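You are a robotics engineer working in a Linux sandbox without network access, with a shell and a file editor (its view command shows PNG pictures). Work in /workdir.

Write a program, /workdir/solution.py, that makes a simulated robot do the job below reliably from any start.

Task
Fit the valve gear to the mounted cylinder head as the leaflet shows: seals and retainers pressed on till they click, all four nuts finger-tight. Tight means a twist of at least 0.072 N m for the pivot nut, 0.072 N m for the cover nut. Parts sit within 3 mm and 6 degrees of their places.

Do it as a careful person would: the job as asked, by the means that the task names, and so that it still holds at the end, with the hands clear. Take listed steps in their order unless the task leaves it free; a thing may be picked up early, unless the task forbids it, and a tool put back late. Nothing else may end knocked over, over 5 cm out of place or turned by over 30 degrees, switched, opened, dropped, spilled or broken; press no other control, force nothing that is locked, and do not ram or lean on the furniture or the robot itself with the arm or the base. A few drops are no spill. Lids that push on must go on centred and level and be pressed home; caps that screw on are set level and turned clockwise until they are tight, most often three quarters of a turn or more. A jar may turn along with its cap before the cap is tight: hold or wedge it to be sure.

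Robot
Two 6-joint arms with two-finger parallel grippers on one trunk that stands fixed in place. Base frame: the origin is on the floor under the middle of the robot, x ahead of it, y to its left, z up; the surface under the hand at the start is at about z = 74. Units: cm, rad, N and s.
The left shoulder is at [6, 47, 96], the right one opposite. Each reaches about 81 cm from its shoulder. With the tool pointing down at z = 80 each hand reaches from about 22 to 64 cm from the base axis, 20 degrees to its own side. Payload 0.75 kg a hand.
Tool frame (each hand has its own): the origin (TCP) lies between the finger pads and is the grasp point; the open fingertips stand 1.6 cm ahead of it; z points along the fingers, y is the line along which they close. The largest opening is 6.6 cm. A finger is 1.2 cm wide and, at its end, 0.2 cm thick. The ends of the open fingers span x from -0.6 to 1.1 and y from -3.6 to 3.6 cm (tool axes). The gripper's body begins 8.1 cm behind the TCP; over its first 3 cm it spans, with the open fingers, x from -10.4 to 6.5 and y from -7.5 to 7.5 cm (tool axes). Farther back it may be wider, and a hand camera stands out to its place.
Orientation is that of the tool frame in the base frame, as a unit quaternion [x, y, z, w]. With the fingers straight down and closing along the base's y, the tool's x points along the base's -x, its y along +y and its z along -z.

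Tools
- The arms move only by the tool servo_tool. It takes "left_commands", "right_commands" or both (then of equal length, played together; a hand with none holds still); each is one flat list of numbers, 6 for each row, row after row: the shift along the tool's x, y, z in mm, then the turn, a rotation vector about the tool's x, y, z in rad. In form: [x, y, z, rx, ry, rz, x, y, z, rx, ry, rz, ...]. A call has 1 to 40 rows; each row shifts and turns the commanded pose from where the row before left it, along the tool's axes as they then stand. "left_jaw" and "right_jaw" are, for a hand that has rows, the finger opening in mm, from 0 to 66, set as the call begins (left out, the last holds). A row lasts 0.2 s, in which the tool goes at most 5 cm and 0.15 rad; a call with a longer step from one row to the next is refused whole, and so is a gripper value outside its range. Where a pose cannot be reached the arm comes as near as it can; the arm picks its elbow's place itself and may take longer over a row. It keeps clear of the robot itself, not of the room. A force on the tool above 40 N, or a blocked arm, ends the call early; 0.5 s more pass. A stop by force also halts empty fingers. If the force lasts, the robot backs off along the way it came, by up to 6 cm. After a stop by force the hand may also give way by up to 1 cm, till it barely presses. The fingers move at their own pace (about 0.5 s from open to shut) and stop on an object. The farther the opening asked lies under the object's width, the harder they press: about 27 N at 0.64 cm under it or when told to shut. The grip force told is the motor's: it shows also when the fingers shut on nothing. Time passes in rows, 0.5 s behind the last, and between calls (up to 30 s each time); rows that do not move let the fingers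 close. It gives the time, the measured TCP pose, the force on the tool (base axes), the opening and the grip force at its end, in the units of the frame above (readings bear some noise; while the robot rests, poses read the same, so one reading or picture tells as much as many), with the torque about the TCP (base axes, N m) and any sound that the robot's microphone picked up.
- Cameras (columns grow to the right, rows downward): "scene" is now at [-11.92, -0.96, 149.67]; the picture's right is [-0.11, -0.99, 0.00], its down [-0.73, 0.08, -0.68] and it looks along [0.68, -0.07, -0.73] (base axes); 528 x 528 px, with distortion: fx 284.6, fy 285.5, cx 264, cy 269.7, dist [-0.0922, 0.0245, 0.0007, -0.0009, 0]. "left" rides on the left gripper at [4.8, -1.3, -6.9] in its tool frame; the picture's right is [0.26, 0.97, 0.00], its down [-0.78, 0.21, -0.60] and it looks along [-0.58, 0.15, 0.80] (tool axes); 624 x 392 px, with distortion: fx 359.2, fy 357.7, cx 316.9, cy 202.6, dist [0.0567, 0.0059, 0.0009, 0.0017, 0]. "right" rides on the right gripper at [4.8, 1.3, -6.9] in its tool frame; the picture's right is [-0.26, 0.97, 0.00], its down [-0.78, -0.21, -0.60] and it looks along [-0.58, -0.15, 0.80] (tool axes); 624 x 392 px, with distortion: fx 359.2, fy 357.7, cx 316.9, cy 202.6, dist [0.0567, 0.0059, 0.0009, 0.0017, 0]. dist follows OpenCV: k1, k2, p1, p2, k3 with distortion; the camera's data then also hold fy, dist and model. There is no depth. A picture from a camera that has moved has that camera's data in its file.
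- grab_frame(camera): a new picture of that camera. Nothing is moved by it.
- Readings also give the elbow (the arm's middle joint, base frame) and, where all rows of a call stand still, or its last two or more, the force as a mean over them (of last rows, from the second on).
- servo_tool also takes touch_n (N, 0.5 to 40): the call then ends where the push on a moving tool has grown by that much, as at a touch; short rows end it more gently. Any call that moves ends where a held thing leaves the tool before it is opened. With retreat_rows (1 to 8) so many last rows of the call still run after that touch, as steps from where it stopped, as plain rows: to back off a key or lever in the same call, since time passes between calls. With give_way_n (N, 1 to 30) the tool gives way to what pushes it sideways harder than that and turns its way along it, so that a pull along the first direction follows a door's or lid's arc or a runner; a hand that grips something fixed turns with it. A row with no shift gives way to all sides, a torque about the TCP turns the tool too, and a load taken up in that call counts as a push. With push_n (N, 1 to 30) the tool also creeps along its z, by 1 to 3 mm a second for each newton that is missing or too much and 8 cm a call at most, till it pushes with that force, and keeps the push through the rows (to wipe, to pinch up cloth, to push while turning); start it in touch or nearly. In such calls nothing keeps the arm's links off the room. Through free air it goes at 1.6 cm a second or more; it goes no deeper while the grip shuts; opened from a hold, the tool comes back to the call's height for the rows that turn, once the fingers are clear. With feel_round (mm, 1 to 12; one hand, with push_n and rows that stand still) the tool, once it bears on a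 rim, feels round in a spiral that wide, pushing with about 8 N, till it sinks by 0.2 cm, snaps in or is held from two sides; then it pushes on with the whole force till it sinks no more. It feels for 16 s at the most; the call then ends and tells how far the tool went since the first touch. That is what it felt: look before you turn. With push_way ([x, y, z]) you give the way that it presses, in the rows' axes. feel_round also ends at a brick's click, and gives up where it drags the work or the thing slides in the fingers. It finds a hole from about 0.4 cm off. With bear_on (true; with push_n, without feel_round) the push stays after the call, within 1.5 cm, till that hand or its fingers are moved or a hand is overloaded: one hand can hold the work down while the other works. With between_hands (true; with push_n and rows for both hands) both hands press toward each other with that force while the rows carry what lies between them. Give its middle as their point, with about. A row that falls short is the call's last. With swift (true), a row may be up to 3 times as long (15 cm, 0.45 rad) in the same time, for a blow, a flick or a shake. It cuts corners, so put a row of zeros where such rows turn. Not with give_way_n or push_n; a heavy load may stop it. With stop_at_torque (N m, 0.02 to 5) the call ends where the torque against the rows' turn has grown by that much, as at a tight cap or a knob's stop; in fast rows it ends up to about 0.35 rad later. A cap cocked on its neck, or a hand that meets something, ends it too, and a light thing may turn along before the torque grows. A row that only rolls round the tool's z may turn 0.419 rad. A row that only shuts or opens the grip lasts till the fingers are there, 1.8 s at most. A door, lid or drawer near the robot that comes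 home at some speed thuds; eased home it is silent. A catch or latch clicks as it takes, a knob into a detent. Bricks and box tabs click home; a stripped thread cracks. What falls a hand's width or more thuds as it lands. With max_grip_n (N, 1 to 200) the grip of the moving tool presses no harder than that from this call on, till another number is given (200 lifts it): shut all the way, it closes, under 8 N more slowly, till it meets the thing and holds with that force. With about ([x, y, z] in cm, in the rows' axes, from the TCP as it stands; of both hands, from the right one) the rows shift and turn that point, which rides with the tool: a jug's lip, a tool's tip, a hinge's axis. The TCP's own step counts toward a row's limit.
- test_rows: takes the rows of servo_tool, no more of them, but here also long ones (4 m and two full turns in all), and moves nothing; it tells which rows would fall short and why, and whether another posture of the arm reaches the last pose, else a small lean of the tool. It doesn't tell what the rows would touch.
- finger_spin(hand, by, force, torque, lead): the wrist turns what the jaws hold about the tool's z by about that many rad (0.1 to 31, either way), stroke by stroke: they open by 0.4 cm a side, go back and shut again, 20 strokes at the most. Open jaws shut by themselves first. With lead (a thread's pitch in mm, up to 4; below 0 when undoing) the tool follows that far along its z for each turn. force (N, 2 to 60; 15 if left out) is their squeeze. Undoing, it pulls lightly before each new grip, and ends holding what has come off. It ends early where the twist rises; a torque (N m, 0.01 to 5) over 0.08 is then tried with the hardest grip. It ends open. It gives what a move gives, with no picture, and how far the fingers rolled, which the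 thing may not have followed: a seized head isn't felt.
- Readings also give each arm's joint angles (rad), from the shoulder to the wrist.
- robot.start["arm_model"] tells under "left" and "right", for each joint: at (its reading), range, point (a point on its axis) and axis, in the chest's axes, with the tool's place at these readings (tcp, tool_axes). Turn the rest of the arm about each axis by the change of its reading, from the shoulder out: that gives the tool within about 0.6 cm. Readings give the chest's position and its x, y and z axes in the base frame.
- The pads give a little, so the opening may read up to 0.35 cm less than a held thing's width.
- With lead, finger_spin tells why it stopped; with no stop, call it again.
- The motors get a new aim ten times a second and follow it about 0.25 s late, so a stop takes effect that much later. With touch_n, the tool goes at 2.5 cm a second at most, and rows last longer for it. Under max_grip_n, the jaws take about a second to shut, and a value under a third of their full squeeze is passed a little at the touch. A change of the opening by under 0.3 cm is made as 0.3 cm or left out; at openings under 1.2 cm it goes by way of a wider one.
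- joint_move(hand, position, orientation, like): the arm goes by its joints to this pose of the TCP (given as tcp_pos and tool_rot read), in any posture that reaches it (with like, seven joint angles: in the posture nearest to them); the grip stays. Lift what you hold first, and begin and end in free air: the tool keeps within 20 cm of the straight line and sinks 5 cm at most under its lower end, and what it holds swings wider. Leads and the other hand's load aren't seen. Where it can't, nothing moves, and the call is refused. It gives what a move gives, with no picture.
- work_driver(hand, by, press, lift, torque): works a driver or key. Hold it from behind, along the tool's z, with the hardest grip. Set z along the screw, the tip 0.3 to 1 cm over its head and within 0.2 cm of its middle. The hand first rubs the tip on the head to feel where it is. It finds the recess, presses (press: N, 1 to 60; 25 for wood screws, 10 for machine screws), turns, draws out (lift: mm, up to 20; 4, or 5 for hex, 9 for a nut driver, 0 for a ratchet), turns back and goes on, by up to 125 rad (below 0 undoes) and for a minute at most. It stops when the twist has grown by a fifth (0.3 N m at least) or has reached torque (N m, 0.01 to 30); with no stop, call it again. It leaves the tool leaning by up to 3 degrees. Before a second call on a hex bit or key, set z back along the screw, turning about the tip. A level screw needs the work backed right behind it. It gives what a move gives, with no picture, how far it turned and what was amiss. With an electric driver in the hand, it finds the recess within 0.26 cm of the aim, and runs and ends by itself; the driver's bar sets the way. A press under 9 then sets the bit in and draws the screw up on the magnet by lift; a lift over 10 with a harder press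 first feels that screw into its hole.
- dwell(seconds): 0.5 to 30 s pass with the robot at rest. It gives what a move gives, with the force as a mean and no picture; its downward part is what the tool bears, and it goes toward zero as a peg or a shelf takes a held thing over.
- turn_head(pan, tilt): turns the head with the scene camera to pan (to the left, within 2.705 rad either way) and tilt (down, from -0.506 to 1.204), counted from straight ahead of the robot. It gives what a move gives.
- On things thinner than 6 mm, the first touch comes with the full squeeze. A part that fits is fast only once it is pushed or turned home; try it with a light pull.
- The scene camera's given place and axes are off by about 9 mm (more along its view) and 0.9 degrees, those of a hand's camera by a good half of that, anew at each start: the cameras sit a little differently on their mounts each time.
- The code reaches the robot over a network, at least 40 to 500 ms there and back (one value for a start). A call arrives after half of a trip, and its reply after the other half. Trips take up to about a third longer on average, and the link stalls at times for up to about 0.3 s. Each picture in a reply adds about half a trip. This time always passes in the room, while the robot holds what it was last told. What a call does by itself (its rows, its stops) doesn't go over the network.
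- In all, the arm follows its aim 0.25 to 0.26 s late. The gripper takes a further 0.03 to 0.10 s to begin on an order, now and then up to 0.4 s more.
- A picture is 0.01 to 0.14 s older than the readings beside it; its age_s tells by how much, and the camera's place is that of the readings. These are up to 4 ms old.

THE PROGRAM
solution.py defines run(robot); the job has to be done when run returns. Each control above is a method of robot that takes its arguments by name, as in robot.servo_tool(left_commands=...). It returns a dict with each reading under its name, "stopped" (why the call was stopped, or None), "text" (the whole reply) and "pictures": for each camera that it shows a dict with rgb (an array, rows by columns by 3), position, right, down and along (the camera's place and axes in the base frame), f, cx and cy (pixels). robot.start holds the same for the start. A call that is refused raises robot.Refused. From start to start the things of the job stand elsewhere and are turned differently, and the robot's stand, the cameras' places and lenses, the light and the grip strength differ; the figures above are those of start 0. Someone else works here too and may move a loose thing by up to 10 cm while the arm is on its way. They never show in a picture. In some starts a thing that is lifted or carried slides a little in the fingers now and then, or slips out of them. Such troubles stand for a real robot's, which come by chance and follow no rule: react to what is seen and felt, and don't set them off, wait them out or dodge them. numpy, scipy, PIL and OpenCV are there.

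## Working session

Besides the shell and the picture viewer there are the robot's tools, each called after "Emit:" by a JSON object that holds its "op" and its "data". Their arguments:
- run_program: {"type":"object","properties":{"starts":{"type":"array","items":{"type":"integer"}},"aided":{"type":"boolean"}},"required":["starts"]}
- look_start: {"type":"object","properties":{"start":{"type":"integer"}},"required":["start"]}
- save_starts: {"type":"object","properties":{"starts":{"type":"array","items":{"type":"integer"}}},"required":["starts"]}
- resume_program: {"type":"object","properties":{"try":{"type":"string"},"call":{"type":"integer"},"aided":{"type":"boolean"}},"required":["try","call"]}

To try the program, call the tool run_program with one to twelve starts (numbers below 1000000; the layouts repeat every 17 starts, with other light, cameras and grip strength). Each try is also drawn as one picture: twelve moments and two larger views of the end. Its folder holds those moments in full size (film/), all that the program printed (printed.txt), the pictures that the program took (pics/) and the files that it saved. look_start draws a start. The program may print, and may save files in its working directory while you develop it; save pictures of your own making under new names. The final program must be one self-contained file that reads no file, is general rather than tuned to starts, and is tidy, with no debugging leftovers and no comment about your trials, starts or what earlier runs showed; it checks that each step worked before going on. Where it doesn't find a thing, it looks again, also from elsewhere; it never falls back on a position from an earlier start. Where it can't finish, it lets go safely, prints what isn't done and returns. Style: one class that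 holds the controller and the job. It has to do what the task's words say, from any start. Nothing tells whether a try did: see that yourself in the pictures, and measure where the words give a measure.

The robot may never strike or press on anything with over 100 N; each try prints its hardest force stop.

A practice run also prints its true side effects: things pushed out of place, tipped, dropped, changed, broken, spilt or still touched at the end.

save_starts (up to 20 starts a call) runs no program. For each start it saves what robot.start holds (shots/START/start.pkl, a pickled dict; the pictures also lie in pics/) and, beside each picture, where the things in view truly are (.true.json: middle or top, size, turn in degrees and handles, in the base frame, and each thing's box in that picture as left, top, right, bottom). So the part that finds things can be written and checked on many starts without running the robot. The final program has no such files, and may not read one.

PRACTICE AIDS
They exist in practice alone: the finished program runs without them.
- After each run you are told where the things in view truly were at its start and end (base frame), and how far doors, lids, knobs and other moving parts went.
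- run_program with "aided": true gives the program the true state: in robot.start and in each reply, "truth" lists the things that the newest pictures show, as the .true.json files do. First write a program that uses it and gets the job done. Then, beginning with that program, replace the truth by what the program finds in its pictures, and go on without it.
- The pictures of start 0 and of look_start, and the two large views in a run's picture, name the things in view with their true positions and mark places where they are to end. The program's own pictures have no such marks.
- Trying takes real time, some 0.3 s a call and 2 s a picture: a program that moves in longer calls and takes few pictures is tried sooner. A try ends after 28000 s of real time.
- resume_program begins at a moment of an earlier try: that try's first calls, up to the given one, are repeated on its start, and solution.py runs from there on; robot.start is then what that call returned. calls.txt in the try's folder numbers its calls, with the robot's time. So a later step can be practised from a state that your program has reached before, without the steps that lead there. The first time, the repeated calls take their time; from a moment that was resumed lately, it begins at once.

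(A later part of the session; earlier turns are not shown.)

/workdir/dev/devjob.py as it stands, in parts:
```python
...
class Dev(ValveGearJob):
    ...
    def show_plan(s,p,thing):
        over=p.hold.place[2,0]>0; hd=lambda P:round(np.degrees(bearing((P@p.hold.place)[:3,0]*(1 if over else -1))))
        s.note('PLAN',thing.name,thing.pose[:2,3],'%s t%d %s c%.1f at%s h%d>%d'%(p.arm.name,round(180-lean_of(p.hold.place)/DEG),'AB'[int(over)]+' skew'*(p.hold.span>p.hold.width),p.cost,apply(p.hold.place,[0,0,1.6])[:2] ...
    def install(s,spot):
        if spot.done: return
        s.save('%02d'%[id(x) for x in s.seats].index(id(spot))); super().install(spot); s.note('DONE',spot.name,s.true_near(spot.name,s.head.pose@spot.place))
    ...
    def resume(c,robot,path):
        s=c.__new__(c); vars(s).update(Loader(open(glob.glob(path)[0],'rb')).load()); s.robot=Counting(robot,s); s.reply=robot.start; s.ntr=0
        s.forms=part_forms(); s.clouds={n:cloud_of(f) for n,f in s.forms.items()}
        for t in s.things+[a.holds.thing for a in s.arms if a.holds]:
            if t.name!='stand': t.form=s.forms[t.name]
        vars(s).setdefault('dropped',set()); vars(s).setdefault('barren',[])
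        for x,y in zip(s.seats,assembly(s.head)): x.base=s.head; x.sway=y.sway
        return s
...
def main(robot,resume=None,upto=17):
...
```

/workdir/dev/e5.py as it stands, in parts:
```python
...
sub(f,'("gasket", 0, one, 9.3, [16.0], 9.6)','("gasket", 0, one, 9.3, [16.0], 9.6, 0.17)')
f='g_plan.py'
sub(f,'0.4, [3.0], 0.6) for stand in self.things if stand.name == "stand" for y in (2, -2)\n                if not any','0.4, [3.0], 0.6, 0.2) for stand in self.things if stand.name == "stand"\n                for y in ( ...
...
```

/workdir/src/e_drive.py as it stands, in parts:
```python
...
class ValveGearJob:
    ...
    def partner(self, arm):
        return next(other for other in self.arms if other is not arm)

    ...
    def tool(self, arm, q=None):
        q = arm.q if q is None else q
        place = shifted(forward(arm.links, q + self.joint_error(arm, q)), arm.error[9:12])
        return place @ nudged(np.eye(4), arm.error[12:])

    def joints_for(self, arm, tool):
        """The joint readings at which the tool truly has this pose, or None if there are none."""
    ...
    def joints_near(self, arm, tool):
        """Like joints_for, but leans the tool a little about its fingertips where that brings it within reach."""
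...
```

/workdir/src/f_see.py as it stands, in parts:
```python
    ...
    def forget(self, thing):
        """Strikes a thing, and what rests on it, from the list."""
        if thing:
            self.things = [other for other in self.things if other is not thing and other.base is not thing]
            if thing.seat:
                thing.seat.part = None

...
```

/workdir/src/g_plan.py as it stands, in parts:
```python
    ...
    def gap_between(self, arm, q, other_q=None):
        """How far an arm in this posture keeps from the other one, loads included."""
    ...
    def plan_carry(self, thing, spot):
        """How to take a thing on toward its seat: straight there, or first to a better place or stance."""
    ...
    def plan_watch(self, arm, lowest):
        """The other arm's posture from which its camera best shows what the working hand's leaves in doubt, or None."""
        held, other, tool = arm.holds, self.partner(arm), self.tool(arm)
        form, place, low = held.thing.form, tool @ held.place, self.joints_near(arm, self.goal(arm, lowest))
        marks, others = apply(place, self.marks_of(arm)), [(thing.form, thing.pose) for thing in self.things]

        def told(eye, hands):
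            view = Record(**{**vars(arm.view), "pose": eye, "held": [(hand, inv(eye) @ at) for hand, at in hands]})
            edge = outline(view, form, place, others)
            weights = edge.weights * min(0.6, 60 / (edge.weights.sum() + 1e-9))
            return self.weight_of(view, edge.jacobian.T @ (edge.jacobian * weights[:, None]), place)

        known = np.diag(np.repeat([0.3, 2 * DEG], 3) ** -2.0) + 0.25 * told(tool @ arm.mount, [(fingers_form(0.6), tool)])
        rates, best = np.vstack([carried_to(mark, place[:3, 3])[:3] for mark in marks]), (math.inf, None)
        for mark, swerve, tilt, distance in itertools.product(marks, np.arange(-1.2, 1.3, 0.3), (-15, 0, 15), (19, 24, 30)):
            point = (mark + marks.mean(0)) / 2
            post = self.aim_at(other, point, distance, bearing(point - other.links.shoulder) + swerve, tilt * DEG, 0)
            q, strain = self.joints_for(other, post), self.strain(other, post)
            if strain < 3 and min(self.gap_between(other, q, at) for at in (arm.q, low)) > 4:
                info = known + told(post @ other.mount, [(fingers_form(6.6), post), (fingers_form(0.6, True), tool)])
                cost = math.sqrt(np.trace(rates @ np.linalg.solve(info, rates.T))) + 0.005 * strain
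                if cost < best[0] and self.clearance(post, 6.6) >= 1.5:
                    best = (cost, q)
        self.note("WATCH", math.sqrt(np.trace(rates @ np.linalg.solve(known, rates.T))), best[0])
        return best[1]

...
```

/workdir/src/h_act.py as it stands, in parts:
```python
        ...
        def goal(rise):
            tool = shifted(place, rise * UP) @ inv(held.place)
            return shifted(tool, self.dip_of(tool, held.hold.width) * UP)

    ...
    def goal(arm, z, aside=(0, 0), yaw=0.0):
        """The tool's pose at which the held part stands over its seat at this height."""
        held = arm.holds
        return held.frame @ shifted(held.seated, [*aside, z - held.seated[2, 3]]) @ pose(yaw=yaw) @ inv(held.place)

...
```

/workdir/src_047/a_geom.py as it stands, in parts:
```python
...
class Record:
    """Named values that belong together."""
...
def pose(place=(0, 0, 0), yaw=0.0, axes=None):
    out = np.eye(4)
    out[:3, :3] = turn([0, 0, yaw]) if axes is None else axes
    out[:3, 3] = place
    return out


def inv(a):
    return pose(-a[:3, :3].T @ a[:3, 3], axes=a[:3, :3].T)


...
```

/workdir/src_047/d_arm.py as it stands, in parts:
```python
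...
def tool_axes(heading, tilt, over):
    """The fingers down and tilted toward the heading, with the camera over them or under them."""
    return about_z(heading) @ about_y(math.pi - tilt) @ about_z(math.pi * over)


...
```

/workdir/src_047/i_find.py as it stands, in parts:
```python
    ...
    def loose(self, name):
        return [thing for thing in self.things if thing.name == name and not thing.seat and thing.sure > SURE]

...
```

```bash
cd /workdir; ls runs | tail -15; ls runs/047_start88 | grep -v '^v' | head -60; cat src/e_drive.py; cat src/d_arm.py; cat dev/task.py; cat dev/smoke.py
```

```text
045_start83
045_start84
046_start72
047_start85
047_start86
047_start87
047_start88
047_start89
047_start90
047_start91
047_start92
047_start93
047_start94
047_start95
047_start96
calls.txt
ck_00.pkl
ck_01.pkl
ck_02.pkl
ck_03.pkl
ck_04.pkl
ck_05.pkl
ck_06.pkl
ck_07.pkl
ck_08.pkl
ck_09.pkl
ck_10.pkl
ck_11.pkl
ck_12.pkl
ck_13.pkl
ck_t01.pkl
ck_t02.pkl
ck_t03.pkl
ck_t04.pkl
ck_t05.pkl
ck_t06.pkl
ck_t07.pkl
ck_t08.pkl
ck_t09.pkl
ck_t10.pkl
ck_t11.pkl
ck_t12.pkl
ck_t13.pkl
ck_t14.pkl
ck_t15.pkl
film
film.png
log.txt
moves.pkl
pics
printed.txt
solution.py


# ----------------------------------------------------------------------------- the job

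# A joint trails its command by bias + way * play + load * sag + way * |load| * drag (degrees, N m).
LAG = np.array([[0, 0.14, 0, 0], [0, 0.45, -0.13, 0.06], [0, 0.42, -0.05, 0], [0, 0.15, -0.6, 0], [0, 0.2, -0.3, 0],
                [0, 0.12, 0, 0]]) * DEG
LAG_SPREAD = np.array([[0.1, 0.05, 0, 0], [0.4, 0.25, 0.04, 0.03], [0.3, 0.2, 0.06, 0.02], [0.15, 0.05, 0.3, 0],
                       [0.2, 0.08, 0.3, 0], [0.2, 0.05, 0, 0]]) * DEG
LAG_NOISE = np.array([0.06, 0.1, 0.13, 0.12, 0.13, 0.14]) * DEG
COMMAND_NOISE = np.repeat([0.07, 0.15 * DEG], 3)
GIVE = np.array([0.33, 0.33, 0.3, 0.6, 0.55, 1.0]) * DEG
SHOULDER = 12.9  # a shoulder lifts by a degree a row for each N m that its load stays below this

# What the readings miss: six joint offsets, three joints' bending, the base's place, the hand's seat.
ERROR_SPREAD = np.r_[np.array([1.2, 1.2, 1.5, 4, 4, 5, 0.05, 0.1, 0.3]) * DEG, [0.15] * 3, [0.08] * 3, [0.3 * DEG] * 3]
BENDING = [1, 2, 4]


class Trouble(Exception):
    """A step did not go as planned."""


SETBACKS = (Trouble, ValueError, LookupError, cv2.error)


class ValveGearJob:
    """Drives both arms by their cameras and fits the valve gear, part by part."""

    def __init__(self, robot):
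        self.robot, self.reply, self.sounds = robot, robot.start, []
        self.forms = part_forms()
        self.clouds = {name: cloud_of(form) for name, form in self.forms.items()}
        self.shell = cloud_of(shape(fingers_form(6.6, True).solids[-4:]), 1.5)
        self.things, self.sightings, self.seats, self.head = [], [], assembly(None), None
        self.shunned, self.tried = collections.Counter(), None
        self.lost_at, self.dropped, self.barren = None, set(), []
        self.arms = [self.new_arm(name, 18 * k) for k, name in enumerate(("left", "right"))]
        self.belief = np.diag(np.tile(ERROR_SPREAD, 2) ** 2)
        self.take_in(robot.start)

    def new_arm(self, name, first):
        start = self.robot.start
        links = links_of(start["arm_model"][name], np.array(start["chest position"]))
        mount = inv(self.read_pose(start, name)) @ view_of(start["pictures"][name]).read
        return Record(name=name, links=links, side=np.sign(links.shoulder[1]), mount=mount, error=np.zeros(18),
                      slots=np.arange(first, first + 18), lag=LAG.copy(), lag_cover=[np.diag(s ** 2) for s in LAG_SPREAD],
                      aim=None, command=None, way=np.zeros(6), synced=False, holds=None, parked=False, bench=np.array([150.0, 120.0, 84.0]))

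    def partner(self, arm):
        return next(other for other in self.arms if other is not arm)

    # ------------------------------------------------------------------------ readings

    @staticmethod
    def read_pose(reply, name):
        return pose(reply[name + "_tcp_pos"], axes=Rotation.from_quat(reply[name + "_tool_rot"]).as_matrix())

    def call(self, control, **arguments):
        try:
            reply = getattr(self.robot, control)(**arguments)
        except self.robot.Refused as refusal:
            raise Trouble(f"the robot refused a call ({refusal})") from refusal
        self.take_in(reply)
        return reply

    def take_in(self, reply):
        self.reply = reply
        self.sounds += [word for word in ("click", "snap", "thud", "crack") if word in reply["text"]]
        weights = np.repeat([100, 700], 3)
        for arm in self.arms:
            q = np.array(reply[arm.name + "_joint angles"])[JOINTS] * arm.links.signs
            miss = step_between(forward(arm.links, q), self.read_pose(reply, arm.name)) * weights
            rates = jacobian_of(arm.links, q) * weights[:, None]
            arm.q = q + np.linalg.solve(rates.T @ rates + np.eye(6) * 1500 ** 2, rates.T @ miss)
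            arm.opening, arm.squeeze = reply[arm.name + "_grip_width"], reply[arm.name + "_finger_force"]
            arm.force = np.array(reply.get(arm.name + "_mean force", reply[arm.name + "_contact_force"]))

    # ------------------------------------------------------------- where the hands truly are

    @staticmethod
    def joint_error(arm, q):
        error = arm.error[:6].copy()
        error[BENDING] += arm.error[6:9] * weight_on(arm.links, q)[BENDING]
        return error

    def tool(self, arm, q=None):
        q = arm.q if q is None else q
        place = shifted(forward(arm.links, q + self.joint_error(arm, q)), arm.error[9:12])
        return place @ nudged(np.eye(4), arm.error[12:])

    def joints_for(self, arm, tool):
        """The joint readings at which the tool truly has this pose, or None if there are none."""
        q = inverse(arm.links, shifted(tool @ inv(nudged(np.eye(4), arm.error[12:])), -arm.error[9:12]))
        if q is not None:
            q = wrap(q - self.joint_error(arm, q - arm.error[:6]))
            if np.all((q > arm.links.limits[:, 0] + 0.02) & (q < arm.links.limits[:, 1] - 0.02)) and q[2] > 0.33:
                return q
        return None

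    def joints_near(self, arm, tool):
        """Like joints_for, but leans the tool a little about its fingertips where that brings it within reach."""
        tip = apply(tool, [0, 0, 1.6])
        for angle in np.arange(0, 7, 1.5) * DEG:
            for axis in np.vstack([np.eye(3), -np.eye(3)]):
                swing = turn(axis * angle)
                q = self.joints_for(arm, pose(tip - swing @ tip, axes=swing) @ tool)
                if q is not None:
                    return q
        return None

    def error_rates(self, arm, q, point):
        """How a pose seen at this point moves with each of the arm's errors."""
        tool, points, axes = forward(arm.links, q + self.joint_error(arm, q), True)
        joints = np.vstack([np.cross(axes, point - points).T, axes.T])
        return np.c_[joints, (joints * weight_on(arm.links, q))[:, BENDING], np.eye(6)[:, :3],
                     carried_to(point, tool[:3, 3]) @ np.kron(np.eye(2), tool[:3, :3])]

    # ------------------------------------------------------------------------- motion

    @staticmethod
    def lag_terms(arm, q, way):
        load = weight_on(arm.links, q)
        return np.c_[np.ones(6), way, load, way * np.abs(load)]

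    def lag_at(self, arm, q, way):
        return np.sum(arm.lag * self.lag_terms(arm, q, way), 1)

    def resting_aim(self, arm):
        """The joint commands under which the arm stays where it is."""
        return arm.q + self.lag_at(arm, arm.q, np.zeros(6))

    @staticmethod
    def doubt_lag(arm):
        for cover, noise in zip(arm.lag_cover, LAG_NOISE):
            cover[0, 0] += (4 * noise) ** 2

    def learn_lag(self, arm, distance):
        """After a move through free air, updates how far each joint trails its command."""
        terms = self.lag_terms(arm, arm.q, arm.way)
        noise = LAG_NOISE ** 2 + np.linalg.pinv(jacobian_of(arm.links, arm.q)) ** 2 @ COMMAND_NOISE ** 2
        for j, cover in enumerate(arm.lag_cover):
            cover[0, 0] += (LAG_NOISE[j] * (0.2 + 0.04 * min(distance, 25))) ** 2
            if abs(arm.way[j]) > 0.95:
                gain = cover @ terms[j] / (terms[j] @ cover @ terms[j] + noise[j])
                arm.lag[j] += gain * np.clip(arm.aim[j] - arm.q[j] - arm.lag[j] @ terms[j], -1.5 * DEG, 1.5 * DEG)
                cover -= np.outer(gain, terms[j] @ cover)
        arm.lag[:, 1] = arm.lag[:, 1].clip(0.3 * LAG[:, 1], 2.5 * LAG[:, 1])

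    def sync(self, arm, q=None):
        """Commands the arm by an absolute pose, so that its command is known exactly again."""
        q = self.resting_aim(arm) if q is None else q
        place, arm.synced = forward(arm.links, q), True
        self.call("joint_move", hand=arm.name, position=place[:3, 3].tolist(),
                  orientation=Rotation.from_matrix(place[:3, :3]).as_quat().tolist(),
                  like=np.insert(q * arm.links.signs, 2, 0).tolist())
        arm.aim, arm.command = q, place

    def send(self, arm, aims, opening=None, **options):
        """Plays joint commands, a row each; tells whether they ran through."""
        rows = []
        for aim in aims:
            start, goal = arm.command, forward(arm.links, aim)
            step = step_between(start, goal)
            count = int(max(norm(step[:3]) / 4.8, norm(step[3:]) / 0.145)) + 1
            for k in range(count):
                rest = inv(arm.command) @ nudged(start, step * (k + 1) / count)
                shift, swing = np.round(rest[:3, 3], 2), np.round(turn_vector(rest), 3)
                rows.append([*shift * 10, *swing])
                arm.command = arm.command @ pose(shift, axes=turn(swing))
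        if opening is not None:
            options[arm.name + "_jaw"] = float(np.clip(opening * 10, 0, 66))
        arm.aim, arm.parked = aims[-1], False
        for first in range(0, len(rows), 40):
            reply = self.call("servo_tool", **{arm.name + "_commands": np.ravel(rows[first:first + 40]).tolist()}, **options)
            stopped = reply["stopped"] or "commanded pose" in reply["text"] or "out of reach" in reply["text"]
            if stopped:
                arm.aim, arm.synced = self.resting_aim(arm), False
                arm.command = forward(arm.links, arm.aim)
                self.doubt_lag(arm)
            if arm.holds and ("left the tool" in reply["text"] or arm.opening < 0.4 * arm.holds.hold.width):
                self.tried = None
                raise Trouble(f"the {arm.holds.thing.name} has left the fingers")
            if stopped:
                return False
        return True

    def glide(self, arm, path, speed=4.0, free=True, push=None, pause=0, **options):
        """Moves through joint waypoints, leading each joint by its lag; speed is in cm a row."""
        path = np.array([arm.q, *path])
        poses = [forward(arm.links, q) for q in path]
        steps = np.array([step_between(a, b) for a, b in zip(poses, poses[1:])])
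        spare = SHOULDER - np.abs([weight_on(arm.links, q)[1] for q in path[1:]])
        spare -= 1.5 * bool(arm.holds and arm.holds.thing.name == "cover")
        lengths = np.max([np.linalg.norm(steps[:, :3], axis=1), np.linalg.norm(steps[:, 3:], axis=1) * 28,
                          np.abs(np.diff(path, axis=0)).max(1) * 24,
                          -np.diff(path[:, 1]) / DEG / np.maximum(spare, 0.25) * speed], 0)
        marks = np.r_[0, np.cumsum(lengths + 1e-9)]
        count = int(marks[-1] / speed + (2.5 if marks[-1] > 2 * speed else 1.0))
        pace = np.minimum(np.minimum(np.arange(count) + 0.6, count - np.arange(count) - 0.4), 2)
        middle, edge = self.lag_at(arm, arm.q, np.zeros(6)), self.lag_at(arm, arm.q, np.ones(6))
        moving = np.ptp(path, axis=0) > 0.35 * LAG_NOISE
        way, last, aims = ((arm.aim - arm.q - middle) / (edge - middle)).clip(-1, 1), arm.q, []
        for mark in np.cumsum(pace) / pace.sum() * marks[-1]:
            q = np.array([np.interp(mark, marks, column) for column in path.T])
            way, last, lead = (way + (q - last) / (0.2 * LAG_NOISE)).clip(-1, 1) * moving, q, 0
            if push is not None:
                lead = GIVE * (jacobian_of(arm.links, q)[:3].T @ push) / 100
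                way = (lead / (0.1 * DEG)).clip(-1, 1)
            aims.append(q + self.lag_at(arm, q, way) + lead)
        arm.way = way
        done = self.send(arm, [arm.aim] * pause + aims, **options)
        if free and push is None:
            if not done:
                raise Trouble("the arm was stopped on its way")
            self.learn_lag(arm, marks[-1])
        return done

    def line(self, arm, goals, start=None):
        """Joint waypoints along straight lines through the tool poses, or None if they leave the reach."""
        here, path = self.tool(arm) if start is None else start, []
        for goal in goals:
            step = step_between(here, goal)
            count = int(max(norm(step[:3]) / 1.0, norm(step[3:]) / 0.1)) + 1
            path += [self.joints_near(arm, blend(here, goal, (k + 1) / count)) for k in range(count)]
            here = goal
        if any(q is None for q in path) or np.abs(np.diff([path[0], *path], axis=0)).max() > 0.8:
            return None
        return path

    def slide(self, arm, *goals, speed=1.5, **options):
        path = self.line(arm, goals)
        if path is None:
            raise Trouble("a pose is out of reach")
        return self.glide(arm, path, speed, **options)

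    def wiggle(self, arm, goal, radius, loops):
        """Moves to a pose while the wrist draws small circles."""
        end, count = self.joints_near(arm, goal), 8 * loops
        if end is None:
            raise Trouble("a pose is out of reach")
        path, angles = np.linspace(arm.q, end, count + 1)[1:], np.arange(1, count + 1) * math.pi / 4
        swing = radius / arm.links.hand * np.minimum(np.minimum(angles / 4, (angles[-1] - angles) / 2), 1)
        path[:, 3] += swing * np.sin(angles) / max(math.sin(end[4]), 0.4)
        path[:, 4] += swing * np.cos(angles)
        return self.glide(arm, path, max(radius, norm(step_between(self.tool(arm), goal)[:3]) / count), free=False)

    def settle(self, arm, goal, across, height, point=(0, 0, 1.4), turned=1.2 * DEG, tries=5, free=True):
        """Corrects the tool till a point that rides with it lies where the goal has it, asking less with each try."""
        for count in range(tries):
            here, slack = self.tool(arm), 1.25 ** count
            miss = (apply(goal, point) - apply(here, point)) / slack
            if norm(miss[:2]) < across and abs(miss[2]) < height and norm(step_between(here, goal)[3:]) < turned * slack:
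                return
            end = self.joints_near(arm, goal)
            if count and norm(miss) > 0.25 and end is not None:
                arm.lag[:, 0] += 0.7 * (end - arm.q).clip(-1.5 * DEG, 1.5 * DEG)
                self.doubt_lag(arm)
            self.slide(arm, goal, speed=0.6, free=free)

    def grip(self, arm, opening, rows=3, **options):
        """Sets the fingers while the arm stays where it is."""
        return self.send(arm, [self.resting_aim(arm)] * rows, opening, **options)

    def shut(self, arm, force):
        """Closes the fingers with this force, and waits till they stand still."""
        for _ in range(8):
            was = arm.opening
            self.grip(arm, 0, 4, max_grip_n=force)
            if was - arm.opening < 0.03:
                break


# -------------------------------------------------------------------------- kinematics

JOINTS = [0, 1, 3, 4, 5, 6]


def about_y(angle):
    c, s = math.cos(angle), math.sin(angle)
    return np.array([[c, 0, s], [0, 1, 0], [-s, 0, c]])


def about_z(angle):
    c, s = math.cos(angle), math.sin(angle)
    return np.array([[c, -s, 0], [s, c, 0], [0, 0, 1]])


def links_of(model, chest):
    """An arm's measures, from the robot's own model of it."""
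    at, points = np.array(model["at"])[JOINTS], np.array(model["point"])[JOINTS] + chest
    side = np.sign(model["axis"][0][2])
    upper = about_y(-at[1]) @ about_z(-side * at[0]) @ (points[2] - points[1])
    return Record(shoulder=points[1], upper=upper * [1, 0, 1], fore=norm(points[4] - points[2]),
                  hand=norm(model["tcp"] + chest - points[4]), signs=np.array([side, 1, 1, side, 1, side]),
                  limits=np.array(model["range"])[JOINTS])


def forward(links, q, full=False):
    """The tool's pose at these joint angles; in full, also a point on each joint's axis, and the axes."""
    waist = about_z(q[0])
    fore = waist @ about_y(q[1] + q[2])
    rolled = fore @ about_z(q[3])
    axes = rolled @ about_y(q[4]) @ about_z(q[5])
    elbow = links.shoulder + waist @ about_y(q[1]) @ links.upper
    wrist = elbow + fore[:, 2] * links.fore
    tool = pose(wrist + axes[:, 2] * links.hand, axes=axes)
    if not full:
        return tool
    return (tool, np.array([links.shoulder, links.shoulder, elbow, wrist, wrist, wrist]),
            np.array([UP, waist[:, 1], waist[:, 1], fore[:, 2], rolled[:, 1], axes[:, 2]]))


def jacobian_of(links, q):
    tool, points, axes = forward(links, q, True)
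    return np.vstack([np.cross(axes, tool[:3, 3] - points).T, axes.T])


def inverse(links, tool, bend=1):
    """The joint angles for a tool pose, with the wrist bent this way, or None out of reach."""
    wrist = tool[:3, 3] - tool[:3, 2] * links.hand - links.shoulder
    upper, fore, distance = norm(links.upper), links.fore, norm(wrist)
    if not 12 < distance < upper + fore:
        return None
    crook = math.atan2(links.upper[0], links.upper[2])
    lift = math.acos((distance ** 2 + upper ** 2 - fore ** 2) / (2 * distance * upper))
    a, b = bearing(wrist), math.acos(wrist[2] / distance) - lift - crook
    c = math.acos((distance ** 2 - upper ** 2 - fore ** 2) / (2 * upper * fore)) + crook
    rest = (about_z(a) @ about_y(b + c)).T @ tool[:3, :3]
    return np.array([a, b, c, math.atan2(bend * rest[1, 2], bend * rest[0, 2]), bend * lean_of(rest),
                     math.atan2(bend * rest[2, 1], -bend * rest[2, 0])])


def weight_on(links, q):
    """Roughly the torque (N m) that the arm's own weight puts on each joint."""
    tool, points, axes = forward(links, q, True)
    masses = [(0.8, (points[1] + points[2]) / 2, 2), (0.9, (points[2] + 2 * points[3]) / 3, 3),
              (0.9, apply(tool, [-1, 0, -10]), 6)]
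    return sum(np.sum(axes * np.cross(middle - points, -0.098 * mass * UP), 1) * (np.arange(6) < count)
               for mass, middle, count in masses)


def tool_axes(heading, tilt, over):
    """The fingers down and tilted toward the heading, with the camera over them or under them."""
    return about_z(heading) @ about_y(math.pi - tilt) @ about_z(math.pi * over)


def carried_to(point, origin):
    """How a small shift and turn about the origin moves a pose that lies at the point."""
    out = np.eye(6)
    out[:3, 3:] = np.cross(np.eye(3), point - origin).T
    return out


def spread_along(axes, spread):
    """The covariance, in base axes, of shifts and turns with these spreads along the given axes."""
    both = np.kron(np.eye(2), axes[:3, :3]) * spread
    return both @ both.T
def task_block(J):
    base=ValveGearJob.send
    def send(s,arm,aims,opening=None,**o):
        if arm.holds and len(aims)>12 and not getattr(s,'once',0):
            s.once=1
            for k,a in enumerate(aims[:9]):
                T=forward(arm.links,a); s.note('  row',k,T[:3,3],np.degrees(a).round(),'room',s.room(arm,s.tool(arm,a),2.2,5.0))
            for k,a in enumerate(aims[:9]):
                ok=base(s,arm,[a],opening,**o); r=s.reply
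                s.note('  did',k,ok,np.array(r[arm.name+'_tcp_pos']),'F',arm.force,'q',np.degrees(np.array(r[arm.name+'_joint angles'])).round(),'elbow',r[arm.name+'_elbow'])
                if not ok: s.robot.grab_frame(camera='scene'); break
            raise SystemError('end')
        return base(s,arm,aims,opening,**o)
    Dev.send=send
exec(open('/workdir/dev/data.py').read())
for path in sys.argv[1:]:
    J,views,truth=load_run('/workdir/runs/'+path); J.seats=assembly(); J.shell=cloud_of(shape(fingers_form(6.6, True).solids[6:]), 1.5); J.shunned=collections.Counter()
    for t in J.things: t.base=None; t.sure=1
    J.note=lambda *a:None; J.mark=lambda *a:None
    for n,v in enumerate(views):
        J.scan(v); v.arm.view=v
        if not J.wanted(): break
    out=[]
    for t in J.things[2:]:
        d=min([norm((p-t.pose)[:2,3]) for n_,p in truth if n_==t.name.replace('stand','rack')],default=9); out.append('%s %.2f%s'%(t.name,t.sure,' !!%.1f'%d if d>.6 and t.name!='sticks' else ''))
    print(path,n+1,dict(J.wanted()),out)
t0=time.time(); spot=J.seats[2]; J.leave_on(spot,spot.place); print(len(J.side_views(spot.part)),time.time()-t0)
```

```bash
cd /workdir; cat > /tmp/w1.py <<'E'
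import os; os.environ['OMP_NUM_THREADS']='1'
import sys; sys.path.insert(0,'/workdir/dev'); exec(open('/workdir/dev/devjob.py').read())
os.chdir('/tmp')
for run in sys.argv[1:]:
  for ck in (7,8,13):
    p='/workdir/runs/%s/ck_%02d.pkl'%(run,ck)
    if not glob.glob(p): continue
    J=Dev.resume(Record(start={'clock':0}),p); J.note=lambda *a:print('   ',*[np.round(x,2) if isinstance(x,(float,np.ndarray)) else x for x in a])
    spot=J.seats[ck]; things=J.loose(spot.name)
    plan=None
    for thing in things:
        plan=J.plan_carry(thing,spot)
        if plan: break
    if not plan or not plan.final: print(run,ck,'no final plan'); continue
    J.show_plan(plan,thing)
    arm=plan.arm; J.forget(thing)
    arm.holds=Record(thing=thing,hold=plan.hold,seen=False,place=inv(plan.hold.place)); held=arm.holds
    held.base, held.frame, held.seated = spot.base, spot.base.pose, inv(spot.base.pose) @ plan.end
    arm.q=J.joints_near(arm,J.goal(arm,spot.entry+.7)); arm.opening=.6
    o=J.partner(arm); o.q=J.joints_for(o, pose([27, 44 * o.side, 108], axes=tool_axes(0, 0, 0)))
    t0=time.time(); q=J.plan_watch(arm,spot.leave); print(run,ck,time.time()-t0, None if q is None else ((J.tool(o,q)@o.mount)[:3,3]-J.head.pose[:3,3]).round(1), None if q is None else J.gap_between(o,q))
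E
python3 /tmp/w1.py 047_start87 047_start88 047_start89 047_start96
```

```text
    PLAN rod [45.05 21.87] left t40 A c2.4 at[0. 0.] h-170>0 
    WATCH 0.33 inf
047_start87 7 0.013625144958496094 None None
    PLAN rod [45.06 21.86] left t40 A c3.2 at[0. 0.] h-170>-60 
    WATCH 0.33 0.12
047_start87 8 0.09263944625854492 [ -5.5 -21.8  31.3] 4.49895630109922
    PLAN gasket [ 57.34 -19.92] right t35 A c8.1 at[ 4.5 -3.5] h79>75 
    WATCH 0.46 0.17
047_start87 13 0.0408482551574707 [-8.9 22.  38. ] 5.750436950861566
    PLAN rod [45.9  26.36] left t30 A c1.8 at[0. 0.] h179>-1 
    WATCH 0.32 inf
047_start88 7 0.009331464767456055 None None
    PLAN rod [45.89 26.34] left t35 B c4.1 at[0. 0.] h159>-71 
    WATCH 0.37 0.17
047_start88 8 0.02033090591430664 [-14.5 -14.2  31.6] 4.196976242295417
    PLAN gasket [57.64 -9.63] right t40 A c5.0 at[-4.7 -2.3] h91>89 
    WATCH 0.39 0.13
047_start88 13 0.11521100997924805 [-12.   14.7  33.7] 6.765364970690321
    PLAN rod [35.01 35.3 ] left t65 B c4.0 at[0. 0.] h101>-109 
    WATCH 0.28 0.12
047_start89 7 0.016993284225463867 [-13.2 -11.6  31.5] 9.772934059588975
    PLAN rod [40.42 27.53] left t25 B c1.3 at[0. 0.] h151>-79 
    WATCH 0.33 0.14
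047_start89 8 0.024927854537963867 [ -3.4 -22.4  31.5] 6.032128902056982
    PLAN gasket [56.39 -9.07] right t40 A c5.0 at[ 3.4 -4.6] h21>16 
    WATCH 0.39 0.13
047_start89 13 0.1494922637939453 [-2.6 19.7 33.5] 6.76220700854968
    PLAN rod [35.38 26.21] left t30 A c1.0 at[0. 0.] h-180>-110 
    WATCH 0.32 inf
047_start96 7 0.02051711082458496 None None
    PLAN rod [35.27 22.25] left t30 A c1.5 at[0. 0.] h170>-100 
    WATCH 0.32 inf
047_start96 8 0.023086071014404297 None None
    PLAN gasket [ 48.36 -18.14] right t10 A c2.6 at[-4.7 -2.3] h-90>90 
    WATCH 0.38 0.13
047_start96 13 0.07111382484436035 [-0.7 23.9 38.1] 6.28478546735483
```

```bash
cd /workdir; python3 - <<'E'
import sys; sys.path.insert(0,'dev'); from ed import *
sub('g_plan.py',"(-15, 0, 15), (19, 24, 30)):","(-15, 0, 15, 30), (24, 30, 36, 43)):")
E
python3 /tmp/w1.py 047_start8[5-9] 047_start87 047_start88 047_start89 047_start96 2>&1 | tail -1; cd runs; python3 /tmp/w1.py 047_start8[5-9] 047_start9* | paste - - - | cut -c1-200
```

```text
047_start96 13 0.4330103397369385 [-6.1 22.6 28.9] 4.38802302210885
    PLAN rod [34.74 17.1 ] right t35 A c1.7 at[0. 0.] h70>100 	    WATCH 0.34 0.11	047_start85 7 0.26329612731933594 [-16.1  10.6  22.3] 4.363463390670386
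    PLAN rod [34.71 17.08] right t35 A c1.1 at[0. 0.] h70>110 	    WATCH 0.34 0.11	047_start85 8 0.17435050010681152 [-15.8   7.   22.3] 4.743241719939629
    PLAN gasket [ 46.75 -26.88] right t5 B c2.2 at[-4.7 -2.3] h-92>-90 	    WATCH 0.39 0.13	047_start85 13 0.3440978527069092 [ 7.6 22.1 28.8] 4.852274487488522
    PLAN rod [40.89 41.65] left t0 A c0.0 at[0. 0.] h-60>-20 	    WATCH 0.28 0.14	047_start86 7 0.044963836669921875 [-14.4 -17.1  25.5] 5.802165737876294
    PLAN rod [40.92 41.67] left t0 A c0.0 at[0. 0.] h-60>-170 	    WATCH 0.28 0.13	047_start86 8 0.04859018325805664 [ -8.6 -25.4  25.4] 4.533516922834725
    PLAN gasket [54.05  3.96] left t25 B c4.0 at[ 3.4 -4.6] h15>15 	    WATCH 0.39 0.13	047_start86 13 0.12718462944030762 [-10.8 -26.3  32. ] 11.268303493890453
    PLAN rod [45.05 21.87] left t40 A c2.4 at[0. 0.] h-170>0 	    WATCH 0.33 0.11	047_start87 7 0.08014225959777832 [  2.1 -23.8  25.2] 7.163452037981145
    PLAN rod [45.06 21.86] left t40 A c3.2 at[0. 0.] h-170>-60 	    WATCH 0.33 0.1	047_start87 8 0.12050199508666992 [-18.7 -16.9  25.2] 7.918477281791414
    PLAN gasket [ 57.34 -19.92] right t35 A c8.1 at[ 4.5 -3.5] h79>75 	    WATCH 0.46 0.16	047_start87 13 0.321563720703125 [-0.9 23.  31.9] 6.190664849182578
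    PLAN rod [45.9  26.36] left t30 A c1.8 at[0. 0.] h179>-1 	    WATCH 0.32 0.13	047_start88 7 0.06029677391052246 [ -4.7 -22.6  25.5] 4.909599199812201
    PLAN rod [45.89 26.34] left t35 B c4.1 at[0. 0.] h159>-71 	    WATCH 0.37 0.16	047_start88 8 0.1191561222076416 [  1.9 -28.1  25.5] 10.490530874131194
    PLAN gasket [57.64 -9.63] right t40 A c5.0 at[-4.7 -2.3] h91>89 	    WATCH 0.39 0.13	047_start88 13 0.5217227935791016 [-13.2  13.1  28.8] 4.969150696755786
    PLAN rod [35.01 35.3 ] left t65 B c4.0 at[0. 0.] h101>-109 	    WATCH 0.28 0.1	047_start89 7 0.1298375129699707 [-15.9  -6.7  22.3] 5.205590181704993
    PLAN rod [40.42 27.53] left t25 B c1.3 at[0. 0.] h151>-79 	    WATCH 0.33 0.12	047_start89 8 0.13753080368041992 [ -2.6 -22.1  22.3] 4.912526470722112
    PLAN gasket [56.39 -9.07] right t40 A c5.0 at[ 3.4 -4.6] h21>16 	    WATCH 0.39 0.13	047_start89 13 0.5603046417236328 [-2.6 19.7 33.5] 6.76220700854968
    PLAN rod [35.81 15.49] right t30 A c1.7 at[0. 0.] h70>110 	    WATCH 0.39 0.12	047_start90 7 0.12321281433105469 [-20.4  13.4  25.6] 8.22483870260281
    PLAN rod [35.79 11.47] right t25 A c0.6 at[0. 0.] h60>120 	    WATCH 0.39 0.12	047_start90 8 0.11435699462890625 [-22.5   2.6  25.6] 7.194542243880505
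    PLAN gasket [ 54.2  -30.66] right t0 A c2.1 at[-4.7 -2.3] h-79>90 	    WATCH 0.39 0.13	047_start90 13 0.28429388999938965 [ 2.2 23.3 29. ] 4.120135956026006
    PLAN rod [40.21 42.17] left t0 B c0.0 at[0. 0.] h-80>-160 	    WATCH 0.27 0.14	047_start91 7 0.042829275131225586 [-23.6 -14.1  28.5] 9.243668037183134
    PLAN rod [40.22 42.11] left t0 A c0.0 at[0. 0.] h100>20 	    WATCH 0.27 0.13	047_start91 8 0.05680561065673828 [-19.6 -15.1  25.4] 5.821615896956747
    PLAN gasket [57.92  0.86] left t30 A c3.6 at[-4.7  2.3] h-92>-90 	    WATCH 0.38 0.13	047_start91 13 0.13303041458129883 [-17.1 -22.2  31.9] 12.213300608122736
    PLAN rod [40.21 16.21] right t45 A c3.4 at[0. 0.] h40>0 	    WATCH 0.33 0.11	047_start92 7 0.08625149726867676 [ 3.6 28.  25.6] 8.06731400202872
    PLAN rod [40.25 12.25] right t35 A c1.4 at[0. 0.] h60>110 	    WATCH 0.33 0.11	047_start92 8 0.1281290054321289 [-15.8   6.6  22.5] 5.0722644369070835
    PLAN gasket [ 52.98 -28.99] right t5 B c2.9 at[-4.7 -2.3] h-85>-90 	    WATCH 0.38 0.13	047_start92 13 0.25939512252807617 [-5.9 27.5 35.1] 6.511499958859666
    PLAN rod [40.93 25.76] left t30 A c1.7 at[0. 0.] h180>0 	    WATCH 0.33 0.11	047_start93 7 0.08791232109069824 [  3.1 -23.6  25.5] 6.614815456691407
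    PLAN rod [40.75 21.8 ] left t30 A c2.3 at[0. 0.] h170>-60 	    WATCH 0.33 0.11	047_start93 8 0.12940597534179688 [-17.9 -17.6  25.5] 7.1289309531860034
    PLAN rod [45.09 15.87] right t50 B c4.0 at[0. 0.] h40>0 	    WATCH 0.29 0.11	047_start95 7 0.07882523536682129 [-5.1 26.8 25.4] 5.051711641774846
    PLAN rod [45.02 11.89] right t40 B c2.3 at[0. 0.] h40>0 	    WATCH 0.34 0.12	047_start95 8 0.05993223190307617 [-4.1 22.7 25.4] 5.467431979006221
    PLAN gasket [ 57.96 -27.98] right t5 A c3.3 at[-4.7 -2.3] h90>90 	    WATCH 0.38 0.13	047_start95 13 0.20518207550048828 [-7.3 27.3 35. ] 7.737144810422468
    PLAN rod [35.38 26.21] left t30 A c1.0 at[0. 0.] h-180>-110 	    WATCH 0.32 0.11	047_start96 7 0.13487768173217773 [-20.4  -9.1  25.5] 8.711271346791015
    PLAN rod [35.27 22.25] left t30 A c1.5 at[0. 0.] h170>-100 	    WATCH 0.32 0.11	047_start96 8 0.1481943130493164 [-20.9 -12.5  25.5] 8.453367697500333
    PLAN gasket [ 48.36 -18.14] right t10 A c2.6 at[-4.7 -2.3] h-90>90 	    WATCH 0.38 0.13	047_start96 13 0.4531834125518799 [-6.1 22.6 28.9] 4.38802302210885
```

```bash
cd /workdir; cat > solution.py <<'E'
import os; os.environ['OMP_NUM_THREADS']=os.environ['OPENBLAS_NUM_THREADS']='1'
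exec(open('/workdir/dev/devjob.py').read())
cv2.setNumThreads(1)
LIMIT=5
def TASK(J):
    Dev.look_ahead=lambda s:None
    for k in (6,7,8,13): J.install(J.seats[k])
def run(robot): main(robot,'',0)
E
```

```text
(no output)
```

Emit:
{"op": "run_program", "data": {"starts": [87,88,89,96], "aided": true}}

```text
start 87: the program ran to its end; ended at 613 s after 261 calls; force stops 0; side effects: none; picture: runs/048_start87/film.png
truly, at the start (base frame, cm): valve spring middle [42.4, 9.1, 75.5], turned -89.0 degrees; push rod middle [45.5, 26.0, 79.8], turned -90.0 degrees; rocker arm middle [37.8, 4.5, 74.5], turned -4.0 degrees; valve spring middle [41.9, -7.3, 75.5], turned 105.0 degrees; push rod middle [45.5, 22.0, 79.8], turned -90.0 degrees; rocker arm middle [51.4, -30.7, 74.5], turned -79.0 degrees; guide plate middle [41.8, -31.5, 74.8], turned 102.0 degrees; cork gasket middle [57.5, -20.3, 74.8], turned -90.0 degrees; rocker cover middle [55.2, 30.9, 77.5], turned 113.0 degrees; stem seal middle [44.3, 14.4, 74.4], turned -127.0 degrees; stem seal middle [45.9, -23.6, 74.4], turned -63.0 degrees; spring retainer middle [45.8, -17.8, 74.4], turned 3.0 degrees; spring retainer middle [50.0, 16.3, 74.4], turned -53.0 degrees; pivot nut middle [34.1, 22.8, 74.6], turned -113.0 degrees; pivot nut middle [55.4, 14.8, 74.6], turned -173.0 degrees; cover nut middle [48.1, -5.7, 74.5], turned 26.0 degrees
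truly, at the end (base frame, cm): valve spring middle [42.4, 9.1, 75.5], turned -89.0 degrees; push rod middle [57.9, 4.1, 81.0], turned 82.0 degrees; rocker arm middle [37.8, 4.5, 74.5], turned -4.0 degrees; valve spring middle [41.9, -7.3, 75.5], turned 105.0 degrees; push rod middle [57.9, -0.2, 81.0], turned 18.0 degrees; rocker arm middle [51.4, -30.7, 74.5], turned -79.0 degrees; guide plate middle [56.6, 2.0, 84.2], turned -90.0 degrees; cork gasket middle [55.1, 2.0, 83.5], turned -90.0 degrees; rocker cover middle [55.2, 30.9, 77.5], turned 113.0 degrees; stem seal middle [45.9, -23.6, 74.4], turned -63.0 degrees; spring retainer middle [45.8, -17.8, 74.4], turned 3.0 degrees; spring retainer middle [50.0, 16.3, 74.4], turned -53.0 degrees; cover nut middle [48.1, -5.7, 74.5], turned 26.0 degrees; orange banded socket middle [36.3, -50.5, 75.5], turned -90.0 degrees; green banded socket middle [36.3, -56.1, 75.5], turned -90.0 degrees; bronze bush middle [43.5, 45.0, 74.6], turned -90.0 degrees
the gasket lies otherwise than it seemed from afar; trying again

start 88: the program ran to its end; ended at 254 s after 58 calls; force stops 0; side effects: none; picture: runs/048_start88/film.png
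truly, at the start (base frame, cm): valve spring middle [42.1, 21.4, 75.5], turned 133.0 degrees; push rod middle [45.5, 31.0, 79.8], turned -90.0 degrees; rocker arm middle [42.9, -8.7, 74.5], turned -100.0 degrees; valve spring middle [50.3, 24.3, 75.5], turned 180.0 degrees; push rod middle [45.5, 27.0, 79.8], turned -90.0 degrees; rocker arm middle [34.6, -14.0, 74.5], turned 160.0 degrees; guide plate middle [45.1, -17.8, 74.8], turned -97.0 degrees; cork gasket middle [57.9, -8.9, 74.6], turned -88.0 degrees; rocker cover middle [60.5, 37.1, 77.5], turned 82.0 degrees; stem seal middle [62.9, 21.1, 74.4], turned -48.0 degrees; stem seal middle [37.0, -0.1, 74.4], turned -59.0 degrees; spring retainer middle [45.1, -3.5, 74.4], turned -38.0 degrees; spring retainer middle [34.9, 4.9, 74.4], turned -174.0 degrees; pivot nut middle [53.4, 16.1, 74.6], turned -165.0 degrees; pivot nut middle [35.3, -21.7, 74.6], turned 163.0 degrees; cover nut middle [58.6, 21.1, 74.5], turned -6.0 degrees
truly, at the end (base frame, cm): valve spring middle [42.1, 21.4, 75.5], turned 133.0 degrees; rocker arm middle [42.9, -8.7, 74.5], turned -100.0 degrees; valve spring middle [50.3, 24.3, 75.5], turned 180.0 degrees; rocker arm middle [34.6, -14.0, 74.5], turned 160.0 degrees; guide plate middle [45.1, -17.8, 74.8], turned -97.0 degrees; cork gasket middle [57.9, -8.9, 74.6], turned -88.0 degrees; rocker cover middle [60.5, 37.1, 77.5], turned 82.0 degrees; stem seal middle [62.9, 21.1, 74.4], turned -48.0 degrees; stem seal middle [37.0, -0.1, 74.4], turned -59.0 degrees; spring retainer middle [45.1, -3.5, 74.4], turned -38.0 degrees; spring retainer middle [34.9, 4.9, 74.4], turned -174.0 degrees; cover nut middle [58.6, 21.1, 74.5], turned -6.0 degrees; cover nut middle [40.9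, 11.9, 74.5], turned -40.0 degrees; valve gear leaflet middle [81.5, -0.4, 87.3], turned -103.0 degrees; bronze bush middle [43.5, 50.0, 74.6], turned -90.0 degrees; steel plate middle [42.5, 60.0, 74.9], turned -90.0 degrees
no hand can take the plate; trying again
no hand can take the plate; trying again
no hand can take the plate; trying again
no hand can take the plate; trying again
no hand can take the plate; trying again
no hand can take the plate; trying again

start 89: the program ran to its end; ended at 559 s after 208 calls; force stops 0; side effects: none; picture: runs/048_start89/film.png
truly, at the start (base frame, cm): valve spring middle [31.4, 24.4, 75.5], turned 92.0 degrees; push rod middle [40.5, 31.0, 79.8], turned -90.0 degrees; rocker arm middle [28.6, 1.9, 74.5], turned 4.0 degrees; valve spring middle [47.2, 16.1, 75.5], turned -112.0 degrees; push rod middle [40.5, 27.0, 79.8], turned -90.0 degrees; rocker arm middle [44.4, -7.0, 74.5], turned -13.0 degrees; guide plate middle [39.8, 0.5, 74.8], turned -10.0 degrees; cork gasket middle [56.0, -9.4, 74.6], turned -88.0 degrees; rocker cover middle [57.7, 36.1, 77.5], turned -26.0 degrees; stem seal middle [39.3, -23.4, 74.4], turned -28.0 degrees; spring retainer middle [38.6, 14.7, 74.4], turned -39.0 degrees; pivot nut middle [61.2, 17.7, 74.6], turned 8.0 degrees; pivot nut middle [38.1, 22.3, 74.6], turned -36.0 degrees; cover nut middle [37.6, -17.5, 74.5], turned -139.0 degrees; bronze bush middle [38.5, 50.0, 74.6], turned -90.0 degrees; thrust washer middle [45.5, 50.0, 74.9], turned -90.0 degrees
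truly, at the end (base frame, cm): valve spring middle [31.4, 24.4, 75.5], turned 92.0 degrees; push rod middle [52.9, 9.3, 81.0], turned 120.0 degrees; rocker arm middle [28.6, 1.9, 74.5], turned 4.0 degrees; valve spring middle [47.2, 16.1, 75.5], turned -112.0 degrees; push rod middle [52.9, 4.7, 81.0], turned 38.0 degrees; rocker arm middle [44.4, -7.0, 74.5], turned -13.0 degrees; guide plate middle [51.6, 7.0, 84.2], turned -90.0 degrees; cork gasket middle [50.1, 6.9, 83.5], turned -90.0 degrees; rocker cover middle [57.7, 36.1, 77.5], turned -26.0 degrees; stem seal middle [39.3, -23.4, 74.4], turned -28.0 degrees; spring retainer middle [61.4, 4.9, 74.4], turned 159.0 degrees; spring retainer middle [38.6, 14.7, 74.4], turned -39.0 degrees; cover nut middle [37.6, -17.5, 74.5], turned -139.0 degrees; orange banded socket middle [31.3, -45.5, 75.5], turned -90.0 degrees; green banded socket middle [31.3, -51.1, 75.5], turned -90.0 degrees; pink banded socket middle [36.7, -48.3, 75.5], turned -90.0 degrees

start 96: the program ran to its end; ended at 558 s after 213 calls; force stops 0; side effects: none; picture: runs/048_start96/film.png
truly, at the start (base frame, cm): valve spring middle [31.4, 3.1, 75.5], turned -116.0 degrees; push rod middle [35.5, 26.0, 79.8], turned -90.0 degrees; rocker arm middle [57.2, -3.2, 74.5], turned 160.0 degrees; valve spring middle [36.1, -6.4, 75.5], turned 133.0 degrees; push rod middle [35.5, 22.0, 79.8], turned -90.0 degrees; rocker arm middle [35.3, -14.3, 74.5], turned 91.0 degrees; guide plate middle [35.8, -25.0, 74.8], turned -169.0 degrees; cork gasket middle [48.2, -18.5, 74.9], turned -90.0 degrees; rocker cover middle [52.7, 21.9, 77.5], turned -2.0 degrees; stem seal middle [33.6, -18.9, 74.4], turned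 -79.0 degrees; stem seal middle [53.1, -6.6, 74.4], turned 176.0 degrees; spring retainer middle [36.5, 15.0, 74.4], turned -6.0 degrees; spring retainer middle [43.3, -33.8, 74.4], turned 36.0 degrees; pivot nut middle [42.8, -7.0, 74.6], turned -105.0 degrees; pivot nut middle [54.4, 13.1, 74.6], turned 2.0 degrees; cover nut middle [35.0, -31.9, 74.5], turned 52.0 degrees
truly, at the end (base frame, cm): valve spring middle [31.4, 3.1, 75.5], turned -116.0 degrees; push rod middle [47.8, 4.3, 81.0], turned -15.0 degrees; rocker arm middle [57.2, -3.2, 74.5], turned 160.0 degrees; valve spring middle [36.1, -6.4, 75.5], turned 133.0 degrees; push rod middle [47.9, -0.2, 81.0], turned 0.0 degrees; rocker arm middle [35.3, -14.3, 74.5], turned 91.0 degrees; guide plate middle [46.6, 2.0, 84.2], turned -90.0 degrees; cork gasket middle [45.1, 2.0, 83.5], turned 90.0 degrees; rocker cover middle [52.7, 21.9, 77.5], turned -2.0 degrees; stem seal middle [33.6, -18.9, 74.4], turned -79.0 degrees; spring retainer middle [36.5, 15.0, 74.4], turned -6.0 degrees; spring retainer middle [43.3, -33.8, 74.4], turned 36.0 degrees; cover nut middle [35.0, -31.9, 74.5], turned 52.0 degrees; cover nut middle [28.8, -30.5, 74.5], turned -149.0 degrees; orange banded socket middle [26.3, -50.5, 75.5], turned -90.0 degrees; pink banded socket middle [31.7, -53.3, 75.5], turned -90.0 degrees
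```

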